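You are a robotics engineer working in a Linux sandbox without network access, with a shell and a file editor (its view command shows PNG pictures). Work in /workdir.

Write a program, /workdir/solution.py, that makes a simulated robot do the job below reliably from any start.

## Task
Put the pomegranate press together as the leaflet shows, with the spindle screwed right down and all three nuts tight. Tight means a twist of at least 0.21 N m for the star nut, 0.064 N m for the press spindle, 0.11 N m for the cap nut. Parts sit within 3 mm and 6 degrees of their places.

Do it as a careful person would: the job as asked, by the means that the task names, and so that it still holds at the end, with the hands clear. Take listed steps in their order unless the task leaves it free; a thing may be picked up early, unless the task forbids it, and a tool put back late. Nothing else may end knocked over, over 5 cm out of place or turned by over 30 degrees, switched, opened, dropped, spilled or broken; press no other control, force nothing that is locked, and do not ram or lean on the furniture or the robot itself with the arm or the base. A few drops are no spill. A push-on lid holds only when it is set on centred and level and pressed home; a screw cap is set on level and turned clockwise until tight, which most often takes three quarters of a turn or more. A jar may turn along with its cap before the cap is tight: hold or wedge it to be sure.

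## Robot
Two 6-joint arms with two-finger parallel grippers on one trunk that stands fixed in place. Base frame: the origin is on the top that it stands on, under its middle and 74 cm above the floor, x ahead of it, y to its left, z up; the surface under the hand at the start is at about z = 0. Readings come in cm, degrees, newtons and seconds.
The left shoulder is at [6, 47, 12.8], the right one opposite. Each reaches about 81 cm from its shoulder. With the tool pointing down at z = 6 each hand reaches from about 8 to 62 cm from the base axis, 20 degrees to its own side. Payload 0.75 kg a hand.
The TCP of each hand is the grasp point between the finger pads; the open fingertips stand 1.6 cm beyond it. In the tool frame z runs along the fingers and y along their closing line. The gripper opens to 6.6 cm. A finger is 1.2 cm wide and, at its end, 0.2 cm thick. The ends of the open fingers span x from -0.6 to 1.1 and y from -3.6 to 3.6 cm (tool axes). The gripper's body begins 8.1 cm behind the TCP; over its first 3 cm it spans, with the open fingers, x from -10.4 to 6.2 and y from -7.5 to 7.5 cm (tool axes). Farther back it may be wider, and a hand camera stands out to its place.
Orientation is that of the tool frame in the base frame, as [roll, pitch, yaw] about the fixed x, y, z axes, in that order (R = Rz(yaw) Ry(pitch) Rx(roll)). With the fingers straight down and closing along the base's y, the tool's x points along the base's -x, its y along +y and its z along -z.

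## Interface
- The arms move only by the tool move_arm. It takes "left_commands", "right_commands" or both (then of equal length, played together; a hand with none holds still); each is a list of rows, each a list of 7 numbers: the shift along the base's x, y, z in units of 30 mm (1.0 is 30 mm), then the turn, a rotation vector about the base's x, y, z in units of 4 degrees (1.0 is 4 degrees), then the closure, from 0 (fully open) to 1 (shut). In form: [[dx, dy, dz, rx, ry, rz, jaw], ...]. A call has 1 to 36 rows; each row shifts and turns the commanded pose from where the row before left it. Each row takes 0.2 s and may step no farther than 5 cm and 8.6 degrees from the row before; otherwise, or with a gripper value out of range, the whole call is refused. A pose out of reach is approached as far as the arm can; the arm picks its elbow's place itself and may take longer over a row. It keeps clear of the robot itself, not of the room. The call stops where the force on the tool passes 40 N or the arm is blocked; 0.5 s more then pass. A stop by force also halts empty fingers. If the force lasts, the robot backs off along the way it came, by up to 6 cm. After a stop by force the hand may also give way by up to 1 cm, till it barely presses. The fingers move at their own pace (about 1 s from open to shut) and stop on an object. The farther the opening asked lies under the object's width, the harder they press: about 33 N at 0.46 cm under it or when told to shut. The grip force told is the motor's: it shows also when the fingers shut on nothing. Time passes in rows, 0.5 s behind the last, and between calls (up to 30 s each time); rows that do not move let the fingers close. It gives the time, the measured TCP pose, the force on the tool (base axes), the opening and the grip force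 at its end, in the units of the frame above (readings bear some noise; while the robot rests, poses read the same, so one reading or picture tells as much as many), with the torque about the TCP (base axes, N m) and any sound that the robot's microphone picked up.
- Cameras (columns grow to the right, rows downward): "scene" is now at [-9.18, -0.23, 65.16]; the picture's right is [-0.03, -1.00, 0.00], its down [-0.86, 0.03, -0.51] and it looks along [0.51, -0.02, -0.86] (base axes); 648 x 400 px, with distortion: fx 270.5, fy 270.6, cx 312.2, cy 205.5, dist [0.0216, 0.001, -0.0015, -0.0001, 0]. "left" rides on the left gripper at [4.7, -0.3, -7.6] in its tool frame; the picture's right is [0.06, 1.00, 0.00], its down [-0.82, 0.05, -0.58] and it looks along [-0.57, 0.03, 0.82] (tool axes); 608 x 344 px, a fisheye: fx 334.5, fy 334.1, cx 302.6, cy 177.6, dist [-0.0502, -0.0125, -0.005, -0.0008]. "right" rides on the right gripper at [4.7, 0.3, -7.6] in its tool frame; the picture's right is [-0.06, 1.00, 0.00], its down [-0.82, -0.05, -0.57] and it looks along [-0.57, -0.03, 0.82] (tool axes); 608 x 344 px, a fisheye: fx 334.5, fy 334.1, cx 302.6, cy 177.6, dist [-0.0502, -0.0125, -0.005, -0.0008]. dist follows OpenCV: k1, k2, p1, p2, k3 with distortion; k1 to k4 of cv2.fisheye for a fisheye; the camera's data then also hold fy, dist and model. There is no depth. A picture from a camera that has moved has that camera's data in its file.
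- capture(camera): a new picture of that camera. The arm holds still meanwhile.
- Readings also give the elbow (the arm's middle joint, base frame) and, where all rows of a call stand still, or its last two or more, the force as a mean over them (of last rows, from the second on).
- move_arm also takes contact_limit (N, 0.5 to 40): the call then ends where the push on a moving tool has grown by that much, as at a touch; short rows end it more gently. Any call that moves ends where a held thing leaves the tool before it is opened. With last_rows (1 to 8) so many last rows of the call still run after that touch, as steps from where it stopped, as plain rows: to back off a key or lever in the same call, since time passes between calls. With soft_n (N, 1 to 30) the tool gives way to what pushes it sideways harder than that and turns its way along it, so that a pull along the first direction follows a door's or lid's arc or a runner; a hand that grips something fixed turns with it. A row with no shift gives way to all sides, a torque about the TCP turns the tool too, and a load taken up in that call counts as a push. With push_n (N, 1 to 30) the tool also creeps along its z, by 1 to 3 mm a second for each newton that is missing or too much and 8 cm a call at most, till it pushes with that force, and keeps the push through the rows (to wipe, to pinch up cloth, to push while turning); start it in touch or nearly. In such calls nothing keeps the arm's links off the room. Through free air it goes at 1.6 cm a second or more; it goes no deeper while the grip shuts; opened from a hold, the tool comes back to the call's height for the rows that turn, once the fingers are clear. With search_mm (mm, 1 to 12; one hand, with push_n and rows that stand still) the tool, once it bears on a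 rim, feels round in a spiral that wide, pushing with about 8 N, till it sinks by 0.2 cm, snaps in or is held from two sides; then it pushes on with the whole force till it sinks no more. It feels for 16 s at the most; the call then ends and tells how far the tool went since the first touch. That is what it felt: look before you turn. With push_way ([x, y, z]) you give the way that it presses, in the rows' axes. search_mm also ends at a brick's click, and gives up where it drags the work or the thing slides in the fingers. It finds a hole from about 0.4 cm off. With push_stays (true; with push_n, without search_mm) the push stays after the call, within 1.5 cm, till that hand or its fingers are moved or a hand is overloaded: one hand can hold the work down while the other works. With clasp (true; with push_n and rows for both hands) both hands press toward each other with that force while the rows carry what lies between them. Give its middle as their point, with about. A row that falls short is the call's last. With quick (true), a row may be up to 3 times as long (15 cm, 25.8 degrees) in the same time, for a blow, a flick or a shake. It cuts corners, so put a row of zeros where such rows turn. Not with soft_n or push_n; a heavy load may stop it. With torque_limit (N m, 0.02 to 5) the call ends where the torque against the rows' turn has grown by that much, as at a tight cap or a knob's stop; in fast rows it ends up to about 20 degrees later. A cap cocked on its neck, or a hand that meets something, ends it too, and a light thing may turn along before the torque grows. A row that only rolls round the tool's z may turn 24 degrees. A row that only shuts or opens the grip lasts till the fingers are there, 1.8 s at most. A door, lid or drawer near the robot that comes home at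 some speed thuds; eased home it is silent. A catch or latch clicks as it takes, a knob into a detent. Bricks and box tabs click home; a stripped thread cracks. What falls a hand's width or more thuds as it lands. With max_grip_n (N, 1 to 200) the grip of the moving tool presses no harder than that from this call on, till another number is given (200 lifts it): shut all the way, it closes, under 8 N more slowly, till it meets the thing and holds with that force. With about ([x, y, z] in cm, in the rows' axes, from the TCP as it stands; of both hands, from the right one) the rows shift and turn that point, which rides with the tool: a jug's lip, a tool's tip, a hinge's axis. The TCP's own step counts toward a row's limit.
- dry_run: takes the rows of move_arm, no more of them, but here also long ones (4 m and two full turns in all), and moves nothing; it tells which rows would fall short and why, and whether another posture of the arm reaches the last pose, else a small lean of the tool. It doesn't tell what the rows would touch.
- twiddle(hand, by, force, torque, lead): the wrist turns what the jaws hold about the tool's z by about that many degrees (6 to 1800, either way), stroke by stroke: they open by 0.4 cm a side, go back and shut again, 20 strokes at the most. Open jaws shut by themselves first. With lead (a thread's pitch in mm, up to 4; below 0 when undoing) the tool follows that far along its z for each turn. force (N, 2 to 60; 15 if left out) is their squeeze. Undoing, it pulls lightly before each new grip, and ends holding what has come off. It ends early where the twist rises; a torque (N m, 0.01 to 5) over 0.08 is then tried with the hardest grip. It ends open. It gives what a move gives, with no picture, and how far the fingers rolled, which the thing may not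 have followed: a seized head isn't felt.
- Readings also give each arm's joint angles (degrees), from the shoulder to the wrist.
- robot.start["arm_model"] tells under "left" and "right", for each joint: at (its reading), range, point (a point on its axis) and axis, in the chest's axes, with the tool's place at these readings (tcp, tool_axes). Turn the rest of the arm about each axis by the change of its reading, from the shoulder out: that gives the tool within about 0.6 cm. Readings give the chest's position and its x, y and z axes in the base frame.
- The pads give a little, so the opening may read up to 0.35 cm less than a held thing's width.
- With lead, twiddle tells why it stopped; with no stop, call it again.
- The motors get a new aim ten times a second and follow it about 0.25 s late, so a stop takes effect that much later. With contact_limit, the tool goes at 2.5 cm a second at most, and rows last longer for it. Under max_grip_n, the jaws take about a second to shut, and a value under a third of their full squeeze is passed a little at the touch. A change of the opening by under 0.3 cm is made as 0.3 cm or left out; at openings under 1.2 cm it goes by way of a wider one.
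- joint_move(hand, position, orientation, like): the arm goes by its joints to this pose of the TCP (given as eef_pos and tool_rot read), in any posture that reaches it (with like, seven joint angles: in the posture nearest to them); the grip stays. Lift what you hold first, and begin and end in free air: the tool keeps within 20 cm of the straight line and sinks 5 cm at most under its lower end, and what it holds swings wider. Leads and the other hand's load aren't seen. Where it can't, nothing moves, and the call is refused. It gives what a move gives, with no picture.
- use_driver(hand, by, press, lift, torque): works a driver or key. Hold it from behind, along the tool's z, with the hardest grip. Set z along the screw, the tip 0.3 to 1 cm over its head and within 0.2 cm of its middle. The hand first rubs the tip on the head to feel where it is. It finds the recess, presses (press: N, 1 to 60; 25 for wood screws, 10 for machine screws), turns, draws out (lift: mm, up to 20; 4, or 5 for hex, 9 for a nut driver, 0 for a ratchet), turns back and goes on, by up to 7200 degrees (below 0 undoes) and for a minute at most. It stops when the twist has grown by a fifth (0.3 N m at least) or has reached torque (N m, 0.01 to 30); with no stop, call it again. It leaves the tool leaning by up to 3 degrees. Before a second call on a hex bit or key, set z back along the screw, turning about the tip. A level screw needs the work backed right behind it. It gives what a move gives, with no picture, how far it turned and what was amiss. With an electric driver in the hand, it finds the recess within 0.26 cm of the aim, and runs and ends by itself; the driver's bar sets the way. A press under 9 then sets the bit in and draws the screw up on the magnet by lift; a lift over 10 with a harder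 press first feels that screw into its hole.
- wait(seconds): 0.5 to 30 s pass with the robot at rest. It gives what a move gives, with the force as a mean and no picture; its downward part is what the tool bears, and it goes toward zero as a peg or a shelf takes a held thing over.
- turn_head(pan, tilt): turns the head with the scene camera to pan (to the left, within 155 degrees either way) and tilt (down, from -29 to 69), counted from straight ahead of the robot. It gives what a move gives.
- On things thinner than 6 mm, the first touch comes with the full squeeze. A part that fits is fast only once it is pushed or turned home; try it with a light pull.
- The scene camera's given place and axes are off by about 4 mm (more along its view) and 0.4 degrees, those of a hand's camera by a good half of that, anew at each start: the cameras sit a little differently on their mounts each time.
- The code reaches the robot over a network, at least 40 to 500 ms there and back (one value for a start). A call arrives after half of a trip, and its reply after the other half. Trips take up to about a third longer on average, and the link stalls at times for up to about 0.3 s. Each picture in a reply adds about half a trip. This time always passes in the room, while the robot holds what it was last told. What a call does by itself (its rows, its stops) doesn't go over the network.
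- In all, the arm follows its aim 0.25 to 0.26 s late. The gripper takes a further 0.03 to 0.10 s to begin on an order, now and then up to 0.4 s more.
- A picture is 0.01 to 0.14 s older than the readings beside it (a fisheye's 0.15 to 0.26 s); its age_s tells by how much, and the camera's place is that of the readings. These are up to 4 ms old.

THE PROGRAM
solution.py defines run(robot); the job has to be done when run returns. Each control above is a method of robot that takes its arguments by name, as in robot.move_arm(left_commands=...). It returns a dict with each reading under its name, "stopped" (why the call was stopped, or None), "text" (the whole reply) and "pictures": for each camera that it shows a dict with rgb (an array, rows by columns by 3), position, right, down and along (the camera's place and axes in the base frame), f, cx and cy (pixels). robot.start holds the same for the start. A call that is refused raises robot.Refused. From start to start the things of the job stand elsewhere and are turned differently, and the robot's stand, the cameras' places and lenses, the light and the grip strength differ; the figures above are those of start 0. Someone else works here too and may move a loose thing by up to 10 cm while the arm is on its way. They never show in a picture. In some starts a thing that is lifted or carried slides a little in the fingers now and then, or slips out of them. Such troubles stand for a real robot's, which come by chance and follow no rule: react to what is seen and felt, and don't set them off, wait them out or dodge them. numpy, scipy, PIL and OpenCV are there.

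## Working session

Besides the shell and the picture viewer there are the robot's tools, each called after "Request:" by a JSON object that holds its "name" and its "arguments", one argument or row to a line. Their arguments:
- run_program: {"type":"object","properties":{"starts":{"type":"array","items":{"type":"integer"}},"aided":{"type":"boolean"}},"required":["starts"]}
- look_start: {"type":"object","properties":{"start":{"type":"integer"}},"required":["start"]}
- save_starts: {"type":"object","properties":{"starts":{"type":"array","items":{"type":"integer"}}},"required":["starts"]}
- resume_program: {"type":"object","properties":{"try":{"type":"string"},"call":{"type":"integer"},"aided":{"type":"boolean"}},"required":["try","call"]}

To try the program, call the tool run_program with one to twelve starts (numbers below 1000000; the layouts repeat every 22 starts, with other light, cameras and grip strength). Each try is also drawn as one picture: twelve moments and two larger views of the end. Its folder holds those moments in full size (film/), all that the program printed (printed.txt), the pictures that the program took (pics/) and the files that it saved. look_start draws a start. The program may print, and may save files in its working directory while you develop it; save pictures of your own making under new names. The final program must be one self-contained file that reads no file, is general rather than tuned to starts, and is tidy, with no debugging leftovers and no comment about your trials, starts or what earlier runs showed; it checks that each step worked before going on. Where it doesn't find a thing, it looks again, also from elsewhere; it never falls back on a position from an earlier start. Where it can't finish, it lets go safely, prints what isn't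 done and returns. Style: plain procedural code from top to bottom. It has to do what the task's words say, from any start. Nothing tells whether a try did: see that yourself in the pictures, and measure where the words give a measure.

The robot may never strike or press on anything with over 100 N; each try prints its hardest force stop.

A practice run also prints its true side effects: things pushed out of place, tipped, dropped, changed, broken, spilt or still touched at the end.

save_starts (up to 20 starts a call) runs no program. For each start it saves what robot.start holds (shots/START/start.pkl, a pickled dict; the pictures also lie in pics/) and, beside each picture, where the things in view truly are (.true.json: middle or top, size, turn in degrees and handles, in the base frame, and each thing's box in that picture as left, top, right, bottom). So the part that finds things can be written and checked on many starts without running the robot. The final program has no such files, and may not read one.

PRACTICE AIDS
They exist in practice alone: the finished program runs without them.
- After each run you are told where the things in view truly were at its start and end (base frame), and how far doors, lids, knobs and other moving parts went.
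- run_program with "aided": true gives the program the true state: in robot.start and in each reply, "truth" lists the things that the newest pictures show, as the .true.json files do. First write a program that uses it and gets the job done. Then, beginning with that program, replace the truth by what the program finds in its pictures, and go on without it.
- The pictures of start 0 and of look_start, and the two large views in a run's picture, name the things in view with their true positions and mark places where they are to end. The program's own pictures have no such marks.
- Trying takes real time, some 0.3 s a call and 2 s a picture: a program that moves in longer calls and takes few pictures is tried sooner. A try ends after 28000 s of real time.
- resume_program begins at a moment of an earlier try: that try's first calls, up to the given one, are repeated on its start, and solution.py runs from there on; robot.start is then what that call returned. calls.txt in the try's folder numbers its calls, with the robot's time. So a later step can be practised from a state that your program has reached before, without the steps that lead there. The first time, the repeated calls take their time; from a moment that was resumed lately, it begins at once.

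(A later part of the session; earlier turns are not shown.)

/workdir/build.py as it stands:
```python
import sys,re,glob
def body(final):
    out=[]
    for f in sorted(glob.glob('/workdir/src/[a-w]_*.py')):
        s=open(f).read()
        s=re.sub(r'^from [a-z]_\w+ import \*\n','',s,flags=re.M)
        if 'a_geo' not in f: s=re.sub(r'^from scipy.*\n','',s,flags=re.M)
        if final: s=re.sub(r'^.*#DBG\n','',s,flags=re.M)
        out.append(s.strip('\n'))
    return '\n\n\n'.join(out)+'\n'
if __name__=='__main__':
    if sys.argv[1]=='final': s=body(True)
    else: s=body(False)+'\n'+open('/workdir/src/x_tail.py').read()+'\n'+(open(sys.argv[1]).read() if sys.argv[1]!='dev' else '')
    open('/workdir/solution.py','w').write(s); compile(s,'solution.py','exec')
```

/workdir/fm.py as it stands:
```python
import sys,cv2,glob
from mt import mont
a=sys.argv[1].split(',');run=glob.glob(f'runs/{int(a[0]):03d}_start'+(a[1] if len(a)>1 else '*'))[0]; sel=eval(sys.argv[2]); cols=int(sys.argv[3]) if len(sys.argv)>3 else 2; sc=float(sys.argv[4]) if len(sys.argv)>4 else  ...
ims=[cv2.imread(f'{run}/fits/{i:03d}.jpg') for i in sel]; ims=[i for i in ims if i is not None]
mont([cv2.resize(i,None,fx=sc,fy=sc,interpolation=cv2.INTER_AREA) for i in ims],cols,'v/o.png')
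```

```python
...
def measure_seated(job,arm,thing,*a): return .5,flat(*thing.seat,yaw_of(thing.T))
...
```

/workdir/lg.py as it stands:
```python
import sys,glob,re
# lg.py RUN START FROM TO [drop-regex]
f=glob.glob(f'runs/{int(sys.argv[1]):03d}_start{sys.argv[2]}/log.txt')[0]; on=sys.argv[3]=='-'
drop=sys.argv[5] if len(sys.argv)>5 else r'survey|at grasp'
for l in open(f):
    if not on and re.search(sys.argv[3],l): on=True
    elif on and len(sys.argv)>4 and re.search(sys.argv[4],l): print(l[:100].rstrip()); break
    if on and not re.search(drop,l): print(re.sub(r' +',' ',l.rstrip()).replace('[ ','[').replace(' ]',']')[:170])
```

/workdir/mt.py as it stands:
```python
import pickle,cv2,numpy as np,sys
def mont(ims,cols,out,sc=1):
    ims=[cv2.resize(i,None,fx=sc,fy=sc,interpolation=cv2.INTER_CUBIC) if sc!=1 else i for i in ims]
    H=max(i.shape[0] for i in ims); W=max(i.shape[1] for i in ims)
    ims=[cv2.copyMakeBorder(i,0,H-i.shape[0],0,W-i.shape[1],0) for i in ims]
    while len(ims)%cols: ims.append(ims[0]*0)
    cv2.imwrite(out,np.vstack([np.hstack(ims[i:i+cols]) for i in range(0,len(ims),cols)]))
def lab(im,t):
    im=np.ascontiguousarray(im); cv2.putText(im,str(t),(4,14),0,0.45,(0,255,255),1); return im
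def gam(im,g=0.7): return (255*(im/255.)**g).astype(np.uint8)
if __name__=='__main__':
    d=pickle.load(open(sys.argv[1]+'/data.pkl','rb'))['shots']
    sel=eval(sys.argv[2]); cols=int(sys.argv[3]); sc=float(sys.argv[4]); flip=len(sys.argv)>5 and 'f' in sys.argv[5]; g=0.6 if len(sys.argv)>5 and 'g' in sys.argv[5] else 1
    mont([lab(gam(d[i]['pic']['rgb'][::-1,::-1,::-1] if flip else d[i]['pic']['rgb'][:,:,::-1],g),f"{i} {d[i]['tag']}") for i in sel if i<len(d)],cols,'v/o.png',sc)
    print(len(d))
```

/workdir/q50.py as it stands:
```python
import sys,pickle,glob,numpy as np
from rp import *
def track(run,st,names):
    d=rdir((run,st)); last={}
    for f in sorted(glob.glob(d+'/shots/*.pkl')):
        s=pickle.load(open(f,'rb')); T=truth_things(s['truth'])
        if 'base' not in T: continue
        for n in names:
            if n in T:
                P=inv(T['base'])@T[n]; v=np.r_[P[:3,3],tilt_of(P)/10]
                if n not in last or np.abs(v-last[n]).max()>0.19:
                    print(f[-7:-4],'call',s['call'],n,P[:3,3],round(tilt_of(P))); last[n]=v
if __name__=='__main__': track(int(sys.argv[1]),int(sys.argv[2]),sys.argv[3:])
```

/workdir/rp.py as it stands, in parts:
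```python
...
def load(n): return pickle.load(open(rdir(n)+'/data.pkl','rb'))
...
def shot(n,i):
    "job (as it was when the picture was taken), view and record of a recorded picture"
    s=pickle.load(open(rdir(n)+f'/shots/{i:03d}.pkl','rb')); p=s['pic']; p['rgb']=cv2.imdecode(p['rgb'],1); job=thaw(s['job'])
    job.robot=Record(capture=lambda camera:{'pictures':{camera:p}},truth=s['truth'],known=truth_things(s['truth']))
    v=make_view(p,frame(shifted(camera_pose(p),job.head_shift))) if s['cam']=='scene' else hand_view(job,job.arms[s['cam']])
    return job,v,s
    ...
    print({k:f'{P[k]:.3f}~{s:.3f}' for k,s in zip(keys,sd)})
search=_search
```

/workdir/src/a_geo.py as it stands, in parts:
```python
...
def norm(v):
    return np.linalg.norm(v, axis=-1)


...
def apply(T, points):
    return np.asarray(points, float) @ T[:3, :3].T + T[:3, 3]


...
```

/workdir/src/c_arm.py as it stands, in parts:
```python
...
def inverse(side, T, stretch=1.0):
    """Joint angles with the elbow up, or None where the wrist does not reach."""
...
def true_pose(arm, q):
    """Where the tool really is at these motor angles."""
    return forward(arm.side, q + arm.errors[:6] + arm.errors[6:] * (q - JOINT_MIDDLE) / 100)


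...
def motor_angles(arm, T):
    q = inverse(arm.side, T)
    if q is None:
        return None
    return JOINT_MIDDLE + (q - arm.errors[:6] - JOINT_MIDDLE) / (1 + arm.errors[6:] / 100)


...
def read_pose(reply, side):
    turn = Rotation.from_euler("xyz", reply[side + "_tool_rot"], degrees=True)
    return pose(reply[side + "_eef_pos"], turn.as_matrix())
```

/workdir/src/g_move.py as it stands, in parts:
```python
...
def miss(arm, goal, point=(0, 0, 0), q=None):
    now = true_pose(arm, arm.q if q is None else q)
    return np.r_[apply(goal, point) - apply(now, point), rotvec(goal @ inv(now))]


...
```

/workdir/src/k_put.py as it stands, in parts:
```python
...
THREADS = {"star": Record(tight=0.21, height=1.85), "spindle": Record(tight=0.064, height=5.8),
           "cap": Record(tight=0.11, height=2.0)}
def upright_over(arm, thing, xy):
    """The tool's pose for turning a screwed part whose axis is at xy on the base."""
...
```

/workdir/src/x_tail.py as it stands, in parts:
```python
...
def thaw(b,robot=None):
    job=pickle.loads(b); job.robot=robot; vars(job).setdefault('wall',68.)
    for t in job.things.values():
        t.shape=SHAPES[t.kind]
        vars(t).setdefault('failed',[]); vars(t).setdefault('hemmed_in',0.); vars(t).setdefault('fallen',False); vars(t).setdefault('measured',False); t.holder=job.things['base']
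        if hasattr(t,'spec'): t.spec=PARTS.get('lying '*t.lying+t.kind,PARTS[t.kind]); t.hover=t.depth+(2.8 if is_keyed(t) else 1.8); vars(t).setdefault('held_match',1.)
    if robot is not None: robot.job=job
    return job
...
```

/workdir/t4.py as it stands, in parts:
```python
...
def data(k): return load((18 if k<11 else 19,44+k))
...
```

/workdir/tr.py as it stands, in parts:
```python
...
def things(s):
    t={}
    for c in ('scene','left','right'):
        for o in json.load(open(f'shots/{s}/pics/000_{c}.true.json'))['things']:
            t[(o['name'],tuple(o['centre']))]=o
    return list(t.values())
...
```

```bash
cd /workdir; python q50.py 43 302 cup catcher; cat calls.py; python calls.py 043 284 522 540; python calls.py 043 302 100 135
```

```text
000 call 6 cup [  9.93 -17.     0.  ] 0
000 call 6 catcher [38.65 17.75  0.  ] 0
016 call 54 cup [  3.77 -15.84   0.  ] 0
016 call 54 catcher [35.41 16.28  0.  ] 0
020 call 69 cup [ 0.45 -8.64  3.3 ] 1
021 call 71 cup [ 0.06 -8.42  2.1 ] 1
022 call 78 cup [ 0.03 -8.3   1.6 ] 0
023 call 81 cup [ 0.03 -8.4   1.4 ] 0
027 call 97 catcher [-0.07 -8.38  7.3 ] 1
028 call 99 catcher [ 0.03 -8.39  6.  ] 1
029 call 107 catcher [-0.07 -8.4   3.9 ] 0
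030 call 114 catcher [ 0.03 -8.4   3.7 ] 0
051 call 198 catcher [ 3.84 -5.24  1.4 ] 0
import sys,pickle,glob,numpy as np
np.set_printoptions(precision=1,suppress=True,linewidth=220)
run,st,a,b=map(int,sys.argv[1:5]); side=sys.argv[5] if len(sys.argv)>5 else 'right'
L=pickle.load(open(f'runs/{run:03d}_start{st}/data.pkl','rb'))['log']
for i in range(a-1,min(b,len(L))):
    n,kw,r=L[i]; rows=kw.get(side+'_commands')
    if n=='capture': print(i+1,'capture',kw['camera']); continue
    d=''
    if rows: R=np.array(rows); d=f"{len(R)}r sh{R[:,:3].sum(0)*3} tu{R[:,3:6].sum(0)*4} jaw{R[-1,6]:.2f}"
    o={k:(round(v,2) if isinstance(v,float) else v) for k,v in kw.items() if 'commands' not in k and k not in('like','position','orientation')}
    print(i+1,n[:5],d,o or '',np.array(r[side+'_eef_pos']),np.array(r[side+'_tool_rot']),'F',np.array(r[side+'_force']),'gap',r[side+'_finger_gap'],r[side+'_finger_force'],(r['stopped'] or '')[:40],'SHORT'*('short' in r['text']))
522 capture right
523 move_ 6r sh[ 0.  -0.  -0.9] tu[ 0.   0.  -0.2] jaw0.32  [31.1 -6.2 19.6] [ 174.1    0.4 -124. ] F [4.7 6.7 4.6] gap 4.42 0.0  
524 move_ 5r sh[ 0.  0. -0.] tu[ 0.1 -0.  -0. ] jaw0.32  [31.  -6.3 19.6] [ 174.    0. -124.] F [-3.3 -5.2 -4.5] gap 4.42 0.0  
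525 move_ 5r sh[-0.  0.  0.] tu[ 0.  -0.   0.1] jaw0.32  [31.1 -6.2 19.6] [ 174.1    0.3 -124. ] F [4.6 7.6 3.6] gap 4.42 0.0  
526 move_ 5r sh[-0.  -0.   0.1] tu[ 0.1  0.1 -0.1] jaw0.32  [31.1 -6.3 19.8] [ 174.     0.5 -124.1] F [3.4 4.1 1.8] gap 4.42 0.0  
527 move_ 5r sh[ 0.   0.  -0.1] tu[0.1 0.2 0. ] jaw0.32  [31.  -6.3 19.8] [ 173.8    0.4 -124.1] F [-3.7 -5.6 -4.6] gap 4.42 0.1  
528 move_ 5r sh[ 0.   0.  -0.1] tu[-0.1 -0.  -0. ] jaw0.32  [31.1 -6.2 19.5] [ 173.8    0.1 -124.1] F [0.3 1.7 0.8] gap 4.42 0.3  
529 move_ 5r sh[-0.  -0.   0.2] tu[0.2 0.  0. ] jaw0.32  [31.1 -6.3 19.5] [ 173.6   -0.1 -124.2] F [-1.5 -1.2 -2.3] gap 4.42 0.0  
530 move_ 5r sh[-0.  -0.   0.1] tu[ 0.3  0.1 -0.1] jaw0.32  [31.1 -6.2 19.5] [ 173.3    0.2 -124.2] F [5.7 8.9 5.2] gap 4.42 0.1  
531 move_ 1r sh[ 0.1  0.  -0.1] tu[0. 0. 0.] jaw0.32  [31.1 -6.2 19.5] [ 173.3    0.3 -124.2] F [5.2 8.3 6.8] gap 4.39 0.0  
532 move_ 7r sh[0. 0. 0.] tu[ 11.3 -15.1 149. ] jaw0.32  [30.7 -6.2 19.4] [-173.9    4.1   25.4] F [-0.2  1.3  4.2] gap 4.28 2.3  
533 move_ 2r sh[0. 0. 0.] tu[0. 0. 0.] jaw1.00 {'max_grip_n': 5.0} [30.7 -6.2 19.4] [-173.8    3.9   25.7] F [-2.2  0.4  1.5] gap 4.22 2.9  
534 move_ 2r sh[0. 0. 0.] tu[0. 0. 0.] jaw1.00 {'max_grip_n': 5.0} [30.6 -6.2 19.4] [-173.8    3.9   26. ] F [-6.1 -2.1  0.4] gap 3.94 3.1  
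535 move_ 2r sh[0. 0. 0.] tu[0. 0. 0.] jaw1.00 {'max_grip_n': 5.0} [30.4 -6.1 19.4] [-173.7    3.9   26.1] F [-5.1 -0.8  1.5] gap 3.67 3.6  
536 move_ 2r sh[0. 0. 0.] tu[0. 0. 0.] jaw1.00 {'max_grip_n': 5.0} [30.4 -6.1 19.4] [-173.7    3.9   26.1] F [-5.3 -0.5  1. ] gap 3.67 4.0  
537 move_ 2r sh[0. 0. 0.] tu[0. 0. 0.] jaw0.30 {'max_grip_n': 200} [30.9 -6.2 19.5] [-173.8    3.4   26.1] F [-1.1 -1.  -0.4] gap 4.59 1.0  
538 move_ 10r sh[-0.2 -0.2  3.5] tu[0.1 0.2 0.8] jaw0.30  [31.  -6.4 23.1] [-173.3    3.2   26.6] F [-3.9 -5.7 -3.9] gap 4.56 0.2  
539 move_ 36r sh[  5.1 -36.1   5.8] tu[  -0.6   11.9 -152.4] jaw0.30  [ 36.4 -42.6  29.4] [ 177.3    5.7 -125.8] F [6.4 0.2 4.2] gap 4.56 0.0  
540 move_ 19r sh[-8.4 -9.8 -2.4] tu[  3.4   5.7 -71.1] jaw0.30  [ 27.6 -52.5  27.8] [174.5   1.9 162.2] F [ 0.8 -0.9  0.6] gap 4.56 0.1  
100 move_ 5r sh[-0.   0.  -0.3] tu[-0.5 -0.3  0.2] jaw1.00  [ 25.6 -11.6   8.2] [-179.     0.5  172.5] F [-1.3 -1.4 -1.7] gap 5.25 10.0  
101 move_ 5r sh[ 0. -0.  0.] tu[ 0.6  0.5 -0. ] jaw1.00  [ 25.7 -11.4   8.3] [-179.9    0.   172.7] F [ 1.1  3.4 -0.3] gap 5.25 10.4  
102 move_ 5r sh[-0.1 -0.1 -0.1] tu[-0.5  0.1 -0. ] jaw1.00  [ 25.6 -11.5   8.1] [-179.2   -0.1  172.5] F [1.3 2.8 0.8] gap 5.25 10.1  
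103 move_ 5r sh[-0.   0.   0.1] tu[-0.1 -0.2  0. ] jaw1.00  [ 25.5 -11.6   8.3] [-179.1    0.2  172.6] F [-0.7 -0.7 -0.6] gap 5.25 9.6  
104 move_ 35r sh[ 0.  -0.  -1.9] tu[-2.1  0.4  0.1] jaw1.00  [ 25.6 -11.6   7. ] [-177.7    0.2  172.5] F [-1.  -1.6  1.8] gap 5.25 10.0  
105 move_ 6r sh[0.  0.  0.3] tu[ 3.6 -0.6  0. ] jaw1.00  [ 25.6 -11.5   6.2] [-179.8    0.   172.7] F [3.8 6.6 0.3] gap 5.25 10.2  
106 move_ 5r sh[-0.   0.  -0.3] tu[-1.   0.3 -0.1] jaw1.00  [ 25.5 -11.6   6.5] [-179.7   -0.1  172.8] F [ 2.   2.2 -0.6] gap 5.25 10.0  
107 capture right
108 move_ 5r sh[0. 0. 0.] tu[-0.1 -0.5 -0. ] jaw1.00  [ 25.7 -11.6   6.5] [-179.5    0.5  172.3] F [-1.9 -2.2 -1.2] gap 5.25 9.4  
109 move_ 5r sh[ 0.  0. -0.] tu[0.1 0.5 0. ] jaw1.00  [ 25.5 -11.5   6.3] [-179.3   -0.4  172.8] F [ 0.4  1.7 -1.1] gap 5.25 9.7  
110 move_ 5r sh[-0.  -0.   0.1] tu[-0.3 -0.3 -0. ] jaw1.00  [ 25.6 -11.5   6.5] [-179.3    0.3  172.3] F [2.2 2.7 0.6] gap 5.25 9.9  
111 move_ 5r sh[-0.  0.  0.] tu[-0.2 -0.4  0.1] jaw1.00  [ 25.6 -11.5   6.5] [-179.1    0.7  172.7] F [ 0.4  1.  -2.5] gap 5.25 9.5  
112 move_ 2r sh[0. 0. 0.] tu[0. 0. 0.] jaw0.00 {'max_grip_n': 200} [ 25.5 -11.5   6.5] [-179.2    0.6  172.7] F [-0.3  2.2 -0.3] gap 6.59 0.0  
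113 move_ 9r sh[-0.1  0.   3. ] tu[ 0.1 -0.2  0.1] jaw0.00  [ 25.5 -11.7   9.5] [-179.     0.8  172.5] F [1.4 2.  0.4] gap 6.59 0.1  
114 capture right
115 move_ 36r sh[  0.7 -42.1  17.2] tu[-0.1 -0.7 -4.2] jaw0.00  [ 26.7 -53.4  27.4] [179.3   0.8 168.6] F [ 4.4 -0.9  2.1] gap 6.59 0.1  
116 move_ 1r sh[ 0.4 -0.1 -0.2] tu[-0.   0.5 -0.2] jaw0.00  [ 26.6 -53.5  27.4] [179.5   0.8 168.1] F [-0.1 -0.9  0.6] gap 6.59 0.0  
117 move_  {'max_grip_n': 200} [ 26.6 -53.5  27.4] [179.5   0.8 168.1] F [-0.6 -0.7  1.2] gap 6.59 0.1  
118 move_   [ 26.6 -53.5  27.4] [179.6   0.8 168.1] F [-0.7  0.1  1. ] gap 6.59 0.1  
119 capture left
120 move_  {'max_grip_n': 200} [ 26.6 -53.5  27.4] [179.6   0.8 168.1] F [-0.5 -0.8  0. ] gap 6.59 0.0  
121 move_   [ 26.6 -53.5  27.4] [179.6   0.8 168.2] F [-0.1 -0.7  0.3] gap 6.59 0.0  
122 capture left
123 move_  {'max_grip_n': 200} [ 26.6 -53.5  27.4] [179.6   0.8 168.2] F [-0.6 -1.1  0.5] gap 6.59 0.1  
124 move_   [ 26.7 -53.5  27.4] [179.6   0.8 168.2] F [-0.8  0.6  0.1] gap 6.59 0.2  
125 capture left
126 move_   [ 26.7 -53.5  27.3] [179.6   0.8 168.2] F [-0.5 -0.3  0.3] gap 6.59 0.1  
127 capture left
128 move_   [ 26.7 -53.5  27.3] [179.6   0.8 168.2] F [-0.7 -0.1  0.2] gap 6.59 0.1  
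129 move_   [ 26.7 -53.5  27.3] [179.6   0.8 168.2] F [ 0.6 -0.4  0.3] gap 6.59 0.1  
130 capture left
131 move_   [ 26.7 -53.5  27.3] [179.6   0.8 168.2] F [-0.5 -1.2  0.4] gap 6.59 0.1  
132 capture left
133 move_   [ 26.7 -53.5  27.3] [179.6   0.8 168.2] F [-0.3 -0.1  0.1] gap 6.59 0.1  
134 capture left
135 move_   [ 26.7 -53.5  27.3] [179.6   0.8 168.2] F [-0.1  0.3  0.7] gap 6.59 0.0  
```

```bash
cd /workdir; python lg.py 043 277 '== washer 2' '== star 1' | cut -c1-200 | sed -n '12,30p'; cat > q58.py <<'E'
exec(open('rp.py').read())
run,st,sh,a,b=map(int,sys.argv[1:6]); name=sys.argv[6]
job,v,s=shot((run,st),sh); arm=job.arms['right']; th=job.things[name]; L=load((run,st))['log']
print('errors',arm.errors,'sag',arm.sag,'play',arm.play,'q',arm.q,arm.aim_known)
m,T=measure_seated(job,arm,th); goal=upright_over(arm,th,T[:2,3]); print(goal[:3,3],motor_angles(arm,goal))
for i in range(a-1,b):
    n,kw,r=L[i]
    if n=='capture': continue
    q=inverse('right',read_pose(r,'right'),np.inf); print(i+1,q,miss(arm,goal,(0,0,.7),q)[:5],np.array(r['right_force']),r['right_finger_gap'],r['right_finger_force'])
E
sed -i 's/^search=_search/search=_search\ndef truly(*a): return ""/' rp.py; python q58.py 43 284 130 521 538 'star 1'; python fm.py 043,284 '[128,129,130,131]' 2 0.8
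```

```text
 held 0.5 2 [-0.01 -0. 0. -0.16 0.03 0.34]
 threaded 0.5 [-0.44 -0.44] 1.1 | true [-6.82 0. 18.5] tilt 0 yaw -120 base [35.2 -9.9 -68.]
 seated 0.48@0.79 0.48@0.80 0.38@0.81 [0.02 -0.03] | true [-6.82 0. 18.5] tilt 0 yaw -120 base [35.2 -9.9 -68.]
 seated 0.44@0.79 0.44@0.80 0.35@0.81 [0. -0.] | true [-6.82 0. 18.5] tilt 0 yaw -120 base [35.2 -9.9 -68.]
 seated 0.47@0.81 0.47@0.82 0.37@0.82 [0.02 -0.01] | true [-6.82 0. 18.5] tilt 0 yaw -120 base [35.2 -9.9 -68.]
 stroke 149 2.78 0.07 [-2.7, -4.3, -3.8] 5.3
 stroke 149 2.78 0.02 [-1.7, -1.7, 1.2] 4.9
 stroke 149 2.83 0.07 [0.4, 0.6, 0.4] 7.1
 stroke 149 2.81 0.04 [0.8, 1.5, 0.1] 6.6
Trouble: the fingers did not close on the star 1.
 ? call 568 shot 128 t 1259.4 est [32.23 -3.77 18.58] [([39.2, -25.4, 0.0], 0), ([32.6, -3.6, 18.5], 0)]
 dragged 0 [-1. -2. 0.] [35.73 -9.48 -76.89] [34.83 -11.28 -76.89] 0.45 [34.95 -10.94 -77.59] -0.7189917091805711
 seated 0.00@0.00 0.00@0.60 0.00@1.20 [0. 0.] | true [-6.86 -0.1 18.1] tilt 0 yaw 124 base [35.3 -10.9 -78.]
 seated 0.46@0.43 0.46@0.46 0.37@0.49 [0.02 -0.03] | true [-6.86 -0.1 18.1] tilt 0 yaw 124 base [35.3 -10.9 -78.]
 seated 0.43@0.41 0.43@0.42 0.34@0.43 [-0.03 0.] | true [-6.86 -0.1 18.1] tilt 0 yaw 124 base [35.3 -10.9 -78.]
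 seated 0.45@0.41 0.45@0.42 0.36@0.42 [-0.02 -0.02] | true [-6.86 -0.1 18.1] tilt 0 yaw 124 base [35.3 -10.9 -78.]
 stroke 149 3.0 0.06 [3.7, 5.8, 3.5] 4.7
 stroke 149 2.97 0.01 [3.4, 6.2, 0.8] 5.8
 stroke 149 2.97 0.04 [-3.3, -5.1, -4.1] 6.7
errors [ 1.24 -0.2   0.2  -6.03 -0.    0.3   0.27 -0.14 -0.41 -0.67 -0.41 -0.14] sag [-0.06  1.63  0.34 -0.04 -0.06 -0.26] play [0.13 1.03 0.25 0.29 0.26 0.22] q [55.9  24.61 59.9   5.93 95.19  0.24] True
  seated 0.42@0.79 0.42@0.79 0.34@0.80 [-0.07 -0.08] 
[31.71 -6.86 19.61] [55.95 24.31 62.13  6.1  93.43  0.42]
521 [55.9  24.61 59.9   5.93 95.19  0.24] [-0.15 -0.04 -0.9  -0.04  0.23] [-1.8 -3.2 -3.6] 4.42 0.1
523 [55.95 24.29 62.31  5.91 92.99  0.26] [-0.11 -0.04  0.08 -0.13  0.3 ] [4.7 6.7 4.6] 4.42 0.0
524 [55.96 24.3  62.27  6.01 93.42  0.32] [0.   0.05 0.06 0.15 0.01] [-3.3 -5.2 -4.5] 4.42 0.0
525 [55.89 24.33 62.26  5.91 93.1   0.21] [-0.14 -0.    0.09 -0.04  0.25] [4.6 7.6 3.6] 4.42 0.0
526 [55.82 23.97 62.43  6.01 93.1   0.25] [-0.11  0.09 -0.12 -0.27  0.27] [3.4 4.1 1.8] 4.42 0.0
527 [55.87 23.97 62.41  6.21 93.21  0.32] [ 0.    0.06 -0.14 -0.29  0.06] [-3.7 -5.6 -4.6] 4.42 0.1
528 [55.81 24.47 62.31  6.21 93.11  0.25] [-0.1  -0.02  0.23 -0.04 -0.11] [0.3 1.7 0.8] 4.42 0.3
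529 [55.72 24.39 62.36  6.41 93.34  0.29] [-0.05  0.08  0.19  0.02 -0.38] [-1.5 -1.2 -2.3] 4.42 0.0
530 [55.63 24.37 62.47  6.71 92.96  0.18] [-0.07 -0.03  0.23 -0.38 -0.48] [5.7 8.9 5.2] 4.42 0.1
531 [55.62 24.3  62.6   6.71 92.8   0.15] [-0.09 -0.03  0.24 -0.47 -0.42] [5.2 8.3 6.8] 4.39 0.0
532 [  55.68   24.35   62.73    7.34   93.34 -149.1 ] [ 0.27  0.02  0.34 -1.76  0.02] [-0.2  1.3  4.2] 4.28 2.3
533 [  55.71   24.19   62.97    7.33   93.08 -149.4 ] [ 0.29  0.01  0.33 -1.66  0.26] [-2.2  0.4  1.5] 4.22 2.9
534 [  55.93   24.16   62.98    7.33   93.1  -149.48] [ 0.45 -0.07  0.32 -1.67  0.24] [-6.1 -2.1  0.4] 3.94 3.1
535 [  56.05   24.09   63.07    7.41   93.04 -149.45] [ 0.57 -0.14  0.31 -1.76  0.34] [-5.1 -0.8  1.5] 3.67 3.6
536 [  56.06   24.08   63.07    7.41   93.05 -149.44] [ 0.58 -0.14  0.3  -1.76  0.35] [-5.3 -0.5  1. ] 3.67 4.0
537 [  55.62   24.15   62.91    7.08   92.81 -149.94] [ 0.09  0.01  0.27 -1.19  0.64] [-1.1 -1.  -0.4] 4.59 1.0
538 [  55.3    24.61   55.24    7.52   99.64 -149.82] [ 0.04  0.14 -3.32 -1.57  1.3 ] [-3.9 -5.7 -3.9] 4.56 0.2[ WARN:0@0.018] global loadsave.cpp:275 findDecoder imread_('runs/043_start284/fits/131.jpg'): can't open/read file: check file path/integrity
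```

View /workdir/v/o.png

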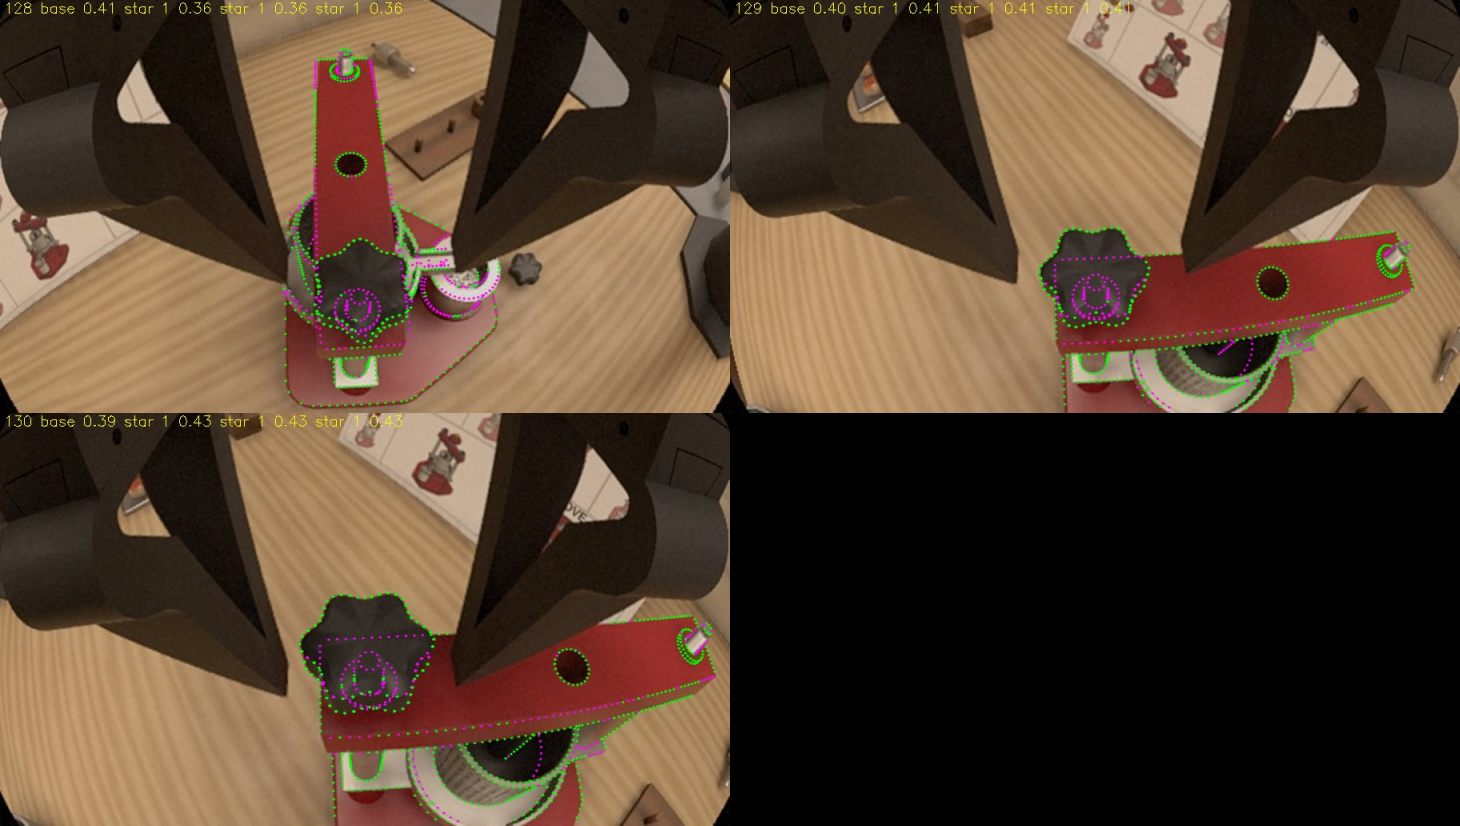

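```bash
cd /workdir; grep -n "def star_shape\|def star" -A14 src/e_parts.py | head -60; grep -n '"cap"\|"spindle"\|"grip"\|"bar"' src/e_parts.py; python - <<'E'
import pickle,glob
for i in range(124,130):
    s=pickle.load(open(f'runs/043_start277/shots/{i:03d}.pkl','rb')); print(i,s['call'],s['cam'])
E
```

```text
95:def star_shape():
96-    shape = turned([(0.89, 0), (0.89, 0.7), (1.27, 0.7), (1.27, 1.59), (1.0, 1.72), (0, 1.8)], [(0.89, 0, 20)])
97-    for z in (0.7, 1.59):
98-        add_loop(shape, lobed(1.3, 1.6, 6, 48), z)
99-    for angle in (30, 90, 150):
100-        add_hull(shape, apply(spin(angle), box((-1.52, 1.52), (-0.2, 0.2), (0.7, 1.57))))
101-    shape.posts = [(0, 0, 1.6, 1.8)]
102-    return shape
103-
104-
105-def square_edges(shape, half, z, count):
106-    corners = [(half, half, z), (-half, half, z), (-half, -half, z), (half, -half, z)]
107-    for a, b in zip(corners, corners[1:] + corners[:1]):
108-        add_line(shape, a, b, count)
109-
7:RACK_PLACES = {"tube": [(x, 0, 0.8) for x in PEGS], "washer": [(x, 0, 1.57) for x in RIDGES], "spindle": [(0, 0, 0.8)]}
164:    "bar": bar_shape(),
168:    "spindle": spindle_shape(),
169:    "grip": grip_shape(),
170:    "cap": turned([(1.1, 0), (1.1, 1.3), (0.6, 1.65), (0, 1.8)],
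173:ROUND = ("cup", "catcher", "disc", "basket", "plunger", "tube", "washer", "cap")
124 522 right
125 529 right
126 533 right
127 536 right
128 539 right
129 573 scene
```

```bash
cd /workdir; python q58.py 43 277 128 539 570 'star 1'; sed -n 110,135p src/e_parts.py
cat > q59.py <<'E'
# height of the hand over its goal during strokes, and base yaw changes, in all runs
exec(open('rp.py').read())
import re
for d in sorted(glob.glob('runs/04[13]_*')+glob.glob('runs/03[78]_*')):
    try: L=pickle.load(open(d+'/data.pkl','rb'))['log']
    except Exception: continue
    marks={m[0]:int(m[1]) for m in re.findall(r'== (.*?) call (\d+)',open(d+'/log.txt').read())}; out=[]
    for prev,n in (('washer 2','star 1'),('star 1','star 2'),('star 2','spindle'),('grip','cap')):
        if n not in marks: continue
        job=thaw(open(d+f'/state_{n}.pkl','rb').read()); arm=job.arms['right']; th=job.things[n]; z=[]; f=[]
        for i in range(marks[prev],marks[n]):
            nm,kw,r=L[i]
            if 'torque_limit' in kw:
                r=L[i-1][2]; q=inverse('right',read_pose(r,'right'),np.inf); z.append(true_pose(arm,q)[2,3]-job.things['base'].T[2,3]-th.seat[2]-THREADS[th.kind].height)
        if z: out.append(f'{n[:2]} {min(z):5.2f} {max(z):5.2f}')
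    print(d[5:],' | '.join(out))
E
python q59.py
```

```text
errors [-0.61 -0.11  0.05  0.08  1.89 -0.03  0.36 -0.17 -0.16 -0.4  -0.19 -0.  ] sag [ 0.06  1.26  1.13 -0.1  -0.3   0.04] play [0.15 1.09 0.25 0.19 0.11 0.17] q [59.14 32.21 46.78 -0.03 98.79 36.71] True
  seated 0.47@0.81 0.47@0.82 0.38@0.82 [ 0.02 -0.02] 
[32.22 -3.8  19.63] [59.14 31.64 50.11 -0.09 96.16 36.75]
540 [59.09 31.77 49.83 -0.21 95.94 36.64] [-0.17 -0.1  -0.04 -0.25  0.3 ] [4.3 6.8 3.9] 4.4 0.0
541 [59.07 31.7  49.88  0.05 96.14 36.66] [-0.05 -0.06 -0.07 -0.23 -0.01] [0.6 2.4 0.1] 4.4 0.0
542 [59.07 31.81 49.63  0.03 96.42 36.65] [-0.05 -0.04 -0.1  -0.1  -0.07] [-2.3 -1.7 -2.6] 4.4 0.0
543 [59.08 31.78 49.8   0.09 96.36 36.67] [-0.01 -0.03 -0.04 -0.06 -0.16] [4.1 5.7 3. ] 4.4 0.1
544 [59.06 31.84 49.82  0.15 96.37 36.66] [-0.01 -0.03  0.02 -0.02 -0.25] [-1.  -2.1 -1.4] 4.4 0.1
545 [  59.03   31.8    49.83    0.25   96.02 -149.57] [-0.06 -0.13 -0.01 -0.25 -1.28] [-1.2 -1.3 -1.2] 4.4 0.1
546 [  58.93   31.73   49.84    0.23   96.23 -150.06] [-0.1  -0.01 -0.07 -0.16 -1.09] [-2.5 -4.7 -0.5] 2.78 6.2
547 [  58.93   31.74   49.76    0.23   96.29 -150.06] [-0.1  -0.01 -0.1  -0.16 -1.09] [-3.1 -4.6  0.8] 2.78 6.9
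548 [ 59.02  31.88  49.69   0.25  96.48 148.96] [-0.01 -0.03 -0.01  0.02 -0.72] [-2.7 -4.3 -3.8] 2.78 5.3
549 [ 59.    31.83  49.73   0.27  96.39 149.65] [-0.02 -0.04 -0.03 -0.06 -0.8 ] [-1.4 -2.2 -1.5] 4.08 0.0
550 [  59.06   31.74   49.27    0.27   96.51 -149.32] [-0.01 -0.13 -0.35 -0.34 -1.48] [1.7 4.6 1.6] 4.08 0.1
551 [  58.9    31.81   49.49    0.11   96.32 -149.71] [-0.19 -0.04 -0.18 -0.45 -1.21] [1.  1.1 0.1] 2.86 7.4
552 [  58.9    31.81   49.49    0.11   96.32 -149.71] [-0.19 -0.04 -0.18 -0.45 -1.21] [2.  0.6 0. ] 2.86 7.0
553 [ 59.02  31.76  49.88   0.09  96.43 149.34] [-0.03  0.04 -0.01 -0.02 -0.55] [-1.7 -1.7  1.2] 2.78 4.9
554 [ 59.02  31.74  50.07   0.38  96.33 150.08] [ 0.07  0.    0.07  0.19 -0.82] [-3.3 -4.7 -3.8] 4.08 0.0
555 [  59.04   31.79   49.71    0.25   96.38 -149.14] [ 0.   -0.06 -0.08 -0.06 -1.01] [-1.8 -3.5 -2.1] 4.08 0.1
556 [  59.02   31.83   49.62    0.1    96.53 -149.78] [-0.05  0.   -0.09 -0.16 -0.75] [-2.3 -6.5 -1.3] 2.83 6.8
557 [  59.02   31.83   49.62    0.1    96.53 -149.78] [-0.05  0.   -0.09 -0.16 -0.75] [-2.9 -6.2 -1.1] 2.83 7.6
558 [ 58.98  31.99  49.51   0.27  96.68 149.22] [-0.03 -0.01 -0.    0.18 -0.68] [0.4 0.6 0.4] 2.83 7.1
559 [ 59.01  32.01  49.44   0.32  96.41 149.76] [-0.05 -0.13 -0.02 -0.13 -0.89] [-1.6 -2.7 -2. ] 4.13 0.0
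560 [  59.05   32.02   49.55    0.18   96.57 -149.25] [-0.02 -0.05  0.05  0.09 -0.61] [-2.6 -3.8 -3.6] 4.13 0.2
561 [  58.95   31.92   49.76    0.06   96.21 -150.06] [-0.16 -0.03  0.06 -0.28 -0.82] [-1.1 -3.2 -0.6] 2.81 6.5
562 [  58.95   31.92   49.76    0.06   96.21 -150.06] [-0.16 -0.03  0.06 -0.28 -0.82] [-2.3 -2.8 -0.6] 2.81 6.5
563 [ 58.96  32.12  49.53   0.39  96.73 149.22] [ 0.01 -0.02  0.11  0.44 -0.72] [0.8 1.5 0.1] 2.81 6.6
564 [ 58.97  32.12  49.5    0.39  96.52 149.93] [-0.04 -0.09  0.11  0.2  -0.83] [ 0.6  1.9 -0.3] 4.1 0.0
565 [  59.88   32.15   49.85    1.19   96.69 -148.28] [ 0.98 -0.51  0.3   1.81 -0.76] [-7.8 -1.1 -1.8] 4.05 0.0
566 [  58.92   31.83   50.      0.26   96.84 -149.26] [ 0.04  0.21  0.11  0.65 -0.01] [-0.5  0.9  3. ] 1.76 6.5
567 [  58.92   31.83   50.      0.26   96.84 -149.26] [ 0.04  0.21  0.11  0.65 -0.01] [-0.4 -0.7  3.1] 1.76 6.5
568 [  58.96   31.9    49.54    0.23   96.57 -149.72] [-0.06 -0.01 -0.07  0.04 -0.82] [-0.6 -1.7 -1.6] 4.56 0.0
569 [  58.87   34.46   37.62    0.45  105.47 -149.83] [-0.08 -0.02 -3.87 -0.12 -1.57] [-5.5 -7.6 -5.1] 4.56 0.0
570 [  8.87  -4.64  80.18  -0.19 101.3  -52.03] [ -6.43  38.48 -11.11   0.62   1.25] [5.  1.3 2.3] 4.56 0.1

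def grip_shape():
    shape = turned([(2.6, 0), (2.69, 0.16), (2.69, 0.96), (2.56, 1.2), (0, 1.2)], [])
    for z in (0.16, 0.96):
        add_loop(shape, lobed(2.88, 2.715, 12, 96), z)
    square_edges(shape, 0.4, 1.2, 8)
    shape.posts = [(0, 0, 2.88, 1.2)]
    return shape


def spindle_shape():
    collar = [(1.2, 3.86), (1.31, 3.96), (1.31, 5.93), (1.2, 6.03)]
    shape = turned([(0, 0), (0.33, 0), (0.56, 0.7), (0.56, 3.86), *collar, (0.29, 6.03), (0.29, 8.1), (0, 8.2)],
                   [(0.33, 0, 10), *[(*rim, 32) for rim in collar], (0.2, 8.18, 14)],
                   [(0.33, 0, 0.52, 0.7, 3), (0.585, 0.8, 0.585, 3.8, 10), (1.31, 4, 1.31, 5.9, 8),
                    (0.29, 7.3, 0.29, 8, 5)])
    add_hull(shape, box((-0.38, 0.38), (-0.38, 0.38), (6, 7.16)))
    for z in (6.03, 7.17):
        square_edges(shape, 0.39, z, 3)
    for x, y, _ in box((-0.39, 0.39), (-0.39, 0.39), (0,)):
        add_line(shape, (x, y, 6), (x, y, 7.2), 5)
    shape.posts = [(0, 0, 1.3, 6), (0, 0, 0.5, 8.2)]
    return shape


def leaflet_shape():
037_start219 st  0.12  0.27 | st -0.26 -0.07 | sp  0.04  0.14 | ca  0.21  0.32
037_start220 st -0.05  0.33 | st -0.03  0.05 | sp  0.04  0.23 | ca -0.01  0.14
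037_start221 st  0.14  0.26 | st  0.15  0.33 | sp  0.06  0.13 | ca  0.12  0.24
037_start222 st  0.01  0.12 | st  0.01  0.07 | sp -0.04 -0.01 | ca  0.01  0.05
037_start223 st -0.17  0.09 | st  0.07  0.12 | sp  0.01  0.15 | ca -0.03  0.03
037_start224 st -0.20 -0.01 | st -0.12 -0.04 | sp  0.26  0.34 | ca -0.10  0.03
037_start225 st  0.05  0.35 | st  0.19  0.39 | sp  0.09  0.20 | ca  0.21  0.33
037_start226 st -0.01  0.09 | st  0.09  0.26 | sp  0.16  0.22 | ca  0.10  0.20
037_start227 st -0.21 -0.03 | st  0.00  0.06 | sp  0.12  0.18 | ca  0.04  0.27
037_start228 st  0.09  0.23 | st -0.00  0.12 | sp  0.07  0.17 | ca  0.09  0.24
037_start229 st -0.09  0.47 | st -0.07  0.02 | sp -0.23  0.20 | ca -0.13  0.29
037_start230 st  0.20  0.34 | st -0.09  0.04 | sp  0.00  0.09 | ca  0.02  0.29
038_start231 st  0.21  0.43 | st  0.11  0.20 | sp -0.13  0.08 | ca -0.00  0.06
038_start232 st -0.00  0.60 | st  0.09  0.22 | sp  0.03  0.28 | ca  0.49  0.68
038_start233 st -0.09  0.38 | st  0.02  0.10 | sp  0.05  0.35 | ca  0.10  0.27
038_start234 st -0.04  0.21 | st -0.04  0.07 | sp  0.01  0.15 | ca -0.15  0.04
038_start235 st  0.18  0.35 | st  0.04  0.22 | sp -0.08  0.09 | ca  0.05  0.27
038_start236 st  0.19  0.84 | st -0.02  0.07 | sp  0.00  0.25 | ca  0.00  0.20
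038_start237 st  0.17  0.37 | st  0.01  0.12 | sp -0.22 -0.02 | ca  0.14  0.20
038_start238 st  0.28  0.78 | st  0.08  0.18 | sp -0.07  0.21 | ca -0.20  0.21
038_start239 st  0.01  0.17 | st -0.06  0.14 | sp  0.02  0.38 | ca -0.14  0.37
038_start240 st  0.14  0.35 | st  0.20  0.34 | sp  0.25  0.46 | ca -0.02  0.40
038_start241 st  0.25  0.37 | st  0.14  0.27 | sp  0.01  0.11 | ca -0.02  0.09
038_start242 st  0.18  0.35 | st  0.12  0.27 | sp -0.13  0.05 | ca  0.03  0.23
041_start264 st -0.21  0.22 | st -0.03  0.06 | sp  0.00  0.09 | ca  0.03  0.12
041_start265 st -0.01  0.10 | st  0.15  0.33 | sp  0.10  0.21 | ca  0.05  0.10
041_start269 st  0.19  0.30 | st  0.09  0.27 | sp  0.14  0.26 | ca -0.24  0.10
041_start272 st  0.22  0.57 | st -0.01  0.14 | sp  0.01  0.20 | ca  0.15  0.31
041_start276 st -0.09  0.38 | st  0.17  0.30 | sp -0.16  0.18 | ca  0.02  0.21
041_start277 st  0.27  0.48 | st -0.11 -0.03
041_start278 st  0.18  0.42 | st  0.02  0.12 | sp  0.07  0.25 | ca -0.02  0.06
041_start279 st -0.07  0.12 | st  0.15  0.22 | sp -0.15 -0.01 | ca -0.00  0.07
041_start280 st  0.04  0.20 | st  0.15  0.21 | sp -0.07  0.14 | ca  0.01  0.26
041_start282 st -0.19  0.41 | st  0.06  0.14 | sp  0.11  0.27 | ca  0.09  0.26
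041_start284 
041_start285 st  0.18  0.30 | st -0.13  0.08 | sp  0.18  0.26 | ca  0.06  0.18
043_start265 st  0.12  0.23 | st  0.31  0.50 | sp  0.12  0.22 | ca -0.10  0.20
043_start269 st -0.02  0.08 | st -0.02  0.16 | sp -0.11  0.02 | ca -0.09  0.03
043_start277 st -0.03  0.23 | st  0.16  0.26 | sp  0.17  0.35 | ca -0.17  0.07
043_start284 st  0.29  0.42
043_start293 st  0.65  0.90 | st  0.09  0.20 | sp  0.05  0.18 | ca  0.04  0.31
043_start294 st -0.12  0.17 | st  0.22  0.31 | sp  0.31  0.49 | ca  0.31  0.71
043_start298 st  0.38  0.57 | st  0.05  0.18 | sp  0.07  0.15 | ca  0.07  0.24
043_start299 st -0.00  0.49 | st  0.21  0.35 | sp -0.07  0.16 | ca -0.12  0.24
043_start301 st -0.22  0.00 | st  0.06  0.14 | sp -0.19 -0.09 | ca  0.16  0.35
043_start302 
043_start304 st  0.01  0.49 | st -0.03  0.08 | sp  0.03  0.22 | ca -0.03  0.17
043_start306 st -0.06  0.03 | st -0.04  0.24 | sp  0.23  0.42 | ca -0.18  0.14
```

```bash
cd /workdir; cat > q59.py <<'E'
# height of the hand over its goal during strokes, in all runs
exec(open('rp.py').read())
import re
Z={'star':[],'spindle':[],'cap':[]}; TT={'star':[],'spindle':[],'cap':[]}
for d in sorted(glob.glob('runs/04[13]_*')+glob.glob('runs/03[78]_*')):
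    try: L=pickle.load(open(d+'/data.pkl','rb'))['log']
    except Exception: continue
    marks={m[0]:(int(m[1]),int(m[2])) for m in re.findall(r'== (.*?) call (\d+) shot (\d+)',open(d+'/log.txt').read())}; out=[]
    for prev,n in (('washer 2','star 1'),('star 1','star 2'),('star 2','spindle'),('grip','cap')):
        if n not in marks: continue
        S=[pickle.load(open(f'{d}/shots/{k:03d}.pkl','rb')) for k in range(marks[prev][1]+1,marks[n][1]+1)]; z=[]; tt=[]
        for i in range(marks[prev][0],marks[n][0]):
            nm,kw,r=L[i]
            stroke='torque_limit' in kw; R=kw.get('right_commands'); small=R is not None and len(R)==1 and abs(norm(np.array(R[0][3:6]))*4-3)<.01
            if stroke or small:
                job=thaw(next(s for s in S if s['call']>i)['job']); arm=job.arms['right']; th=job.things[n]
                for j in ((i-3,i) if stroke else (i,)):
                    r=L[j][2]
                    if 'right_eef_pos' not in r: continue
                    q=inverse('right',read_pose(r,'right'),np.inf); (z if stroke else tt).append(true_pose(arm,q)[2,3]-apply(job.things['base'].T,th.seat)[2]-THREADS[th.kind].height)
        if z: Z[th.kind].append((min(z),max(z))); TT[th.kind].append((min(tt),max(tt)))
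for k in Z: print(k,np.percentile(Z[k],[0,2,10,50,90,98,100],axis=0).T,'\n tighten',np.percentile(TT[k],[0,2,10,50,90,98,100],axis=0).T)
E
python q59.py
```

```text
star [[-0.27 -0.26 -0.2  -0.06  0.12  0.21  0.56]
 [-0.07 -0.04  0.03  0.19  0.48  0.7   1.05]] 
 tighten [[-0.34 -0.29 -0.21 -0.05  0.09  0.34  0.67]
 [-0.26 -0.25 -0.17 -0.02  0.1   0.35  0.67]]
spindle [[-0.31 -0.28 -0.21 -0.03  0.09  0.21  0.24]
 [-0.08 -0.06  0.01  0.17  0.32  0.45  0.46]] 
 tighten [[-0.25 -0.25 -0.21 -0.05  0.05  0.1   0.27]
 [-0.24 -0.23 -0.13 -0.01  0.06  0.11  0.28]]
cap [[-0.22 -0.19 -0.17 -0.    0.11  0.18  0.24]
 [ 0.01  0.01  0.06  0.22  0.39  0.59  0.74]] 
 tighten [[-0.29 -0.26 -0.2  -0.05  0.06  0.13  0.21]
 [-0.28 -0.24 -0.18 -0.03  0.08  0.14  0.23]]
```

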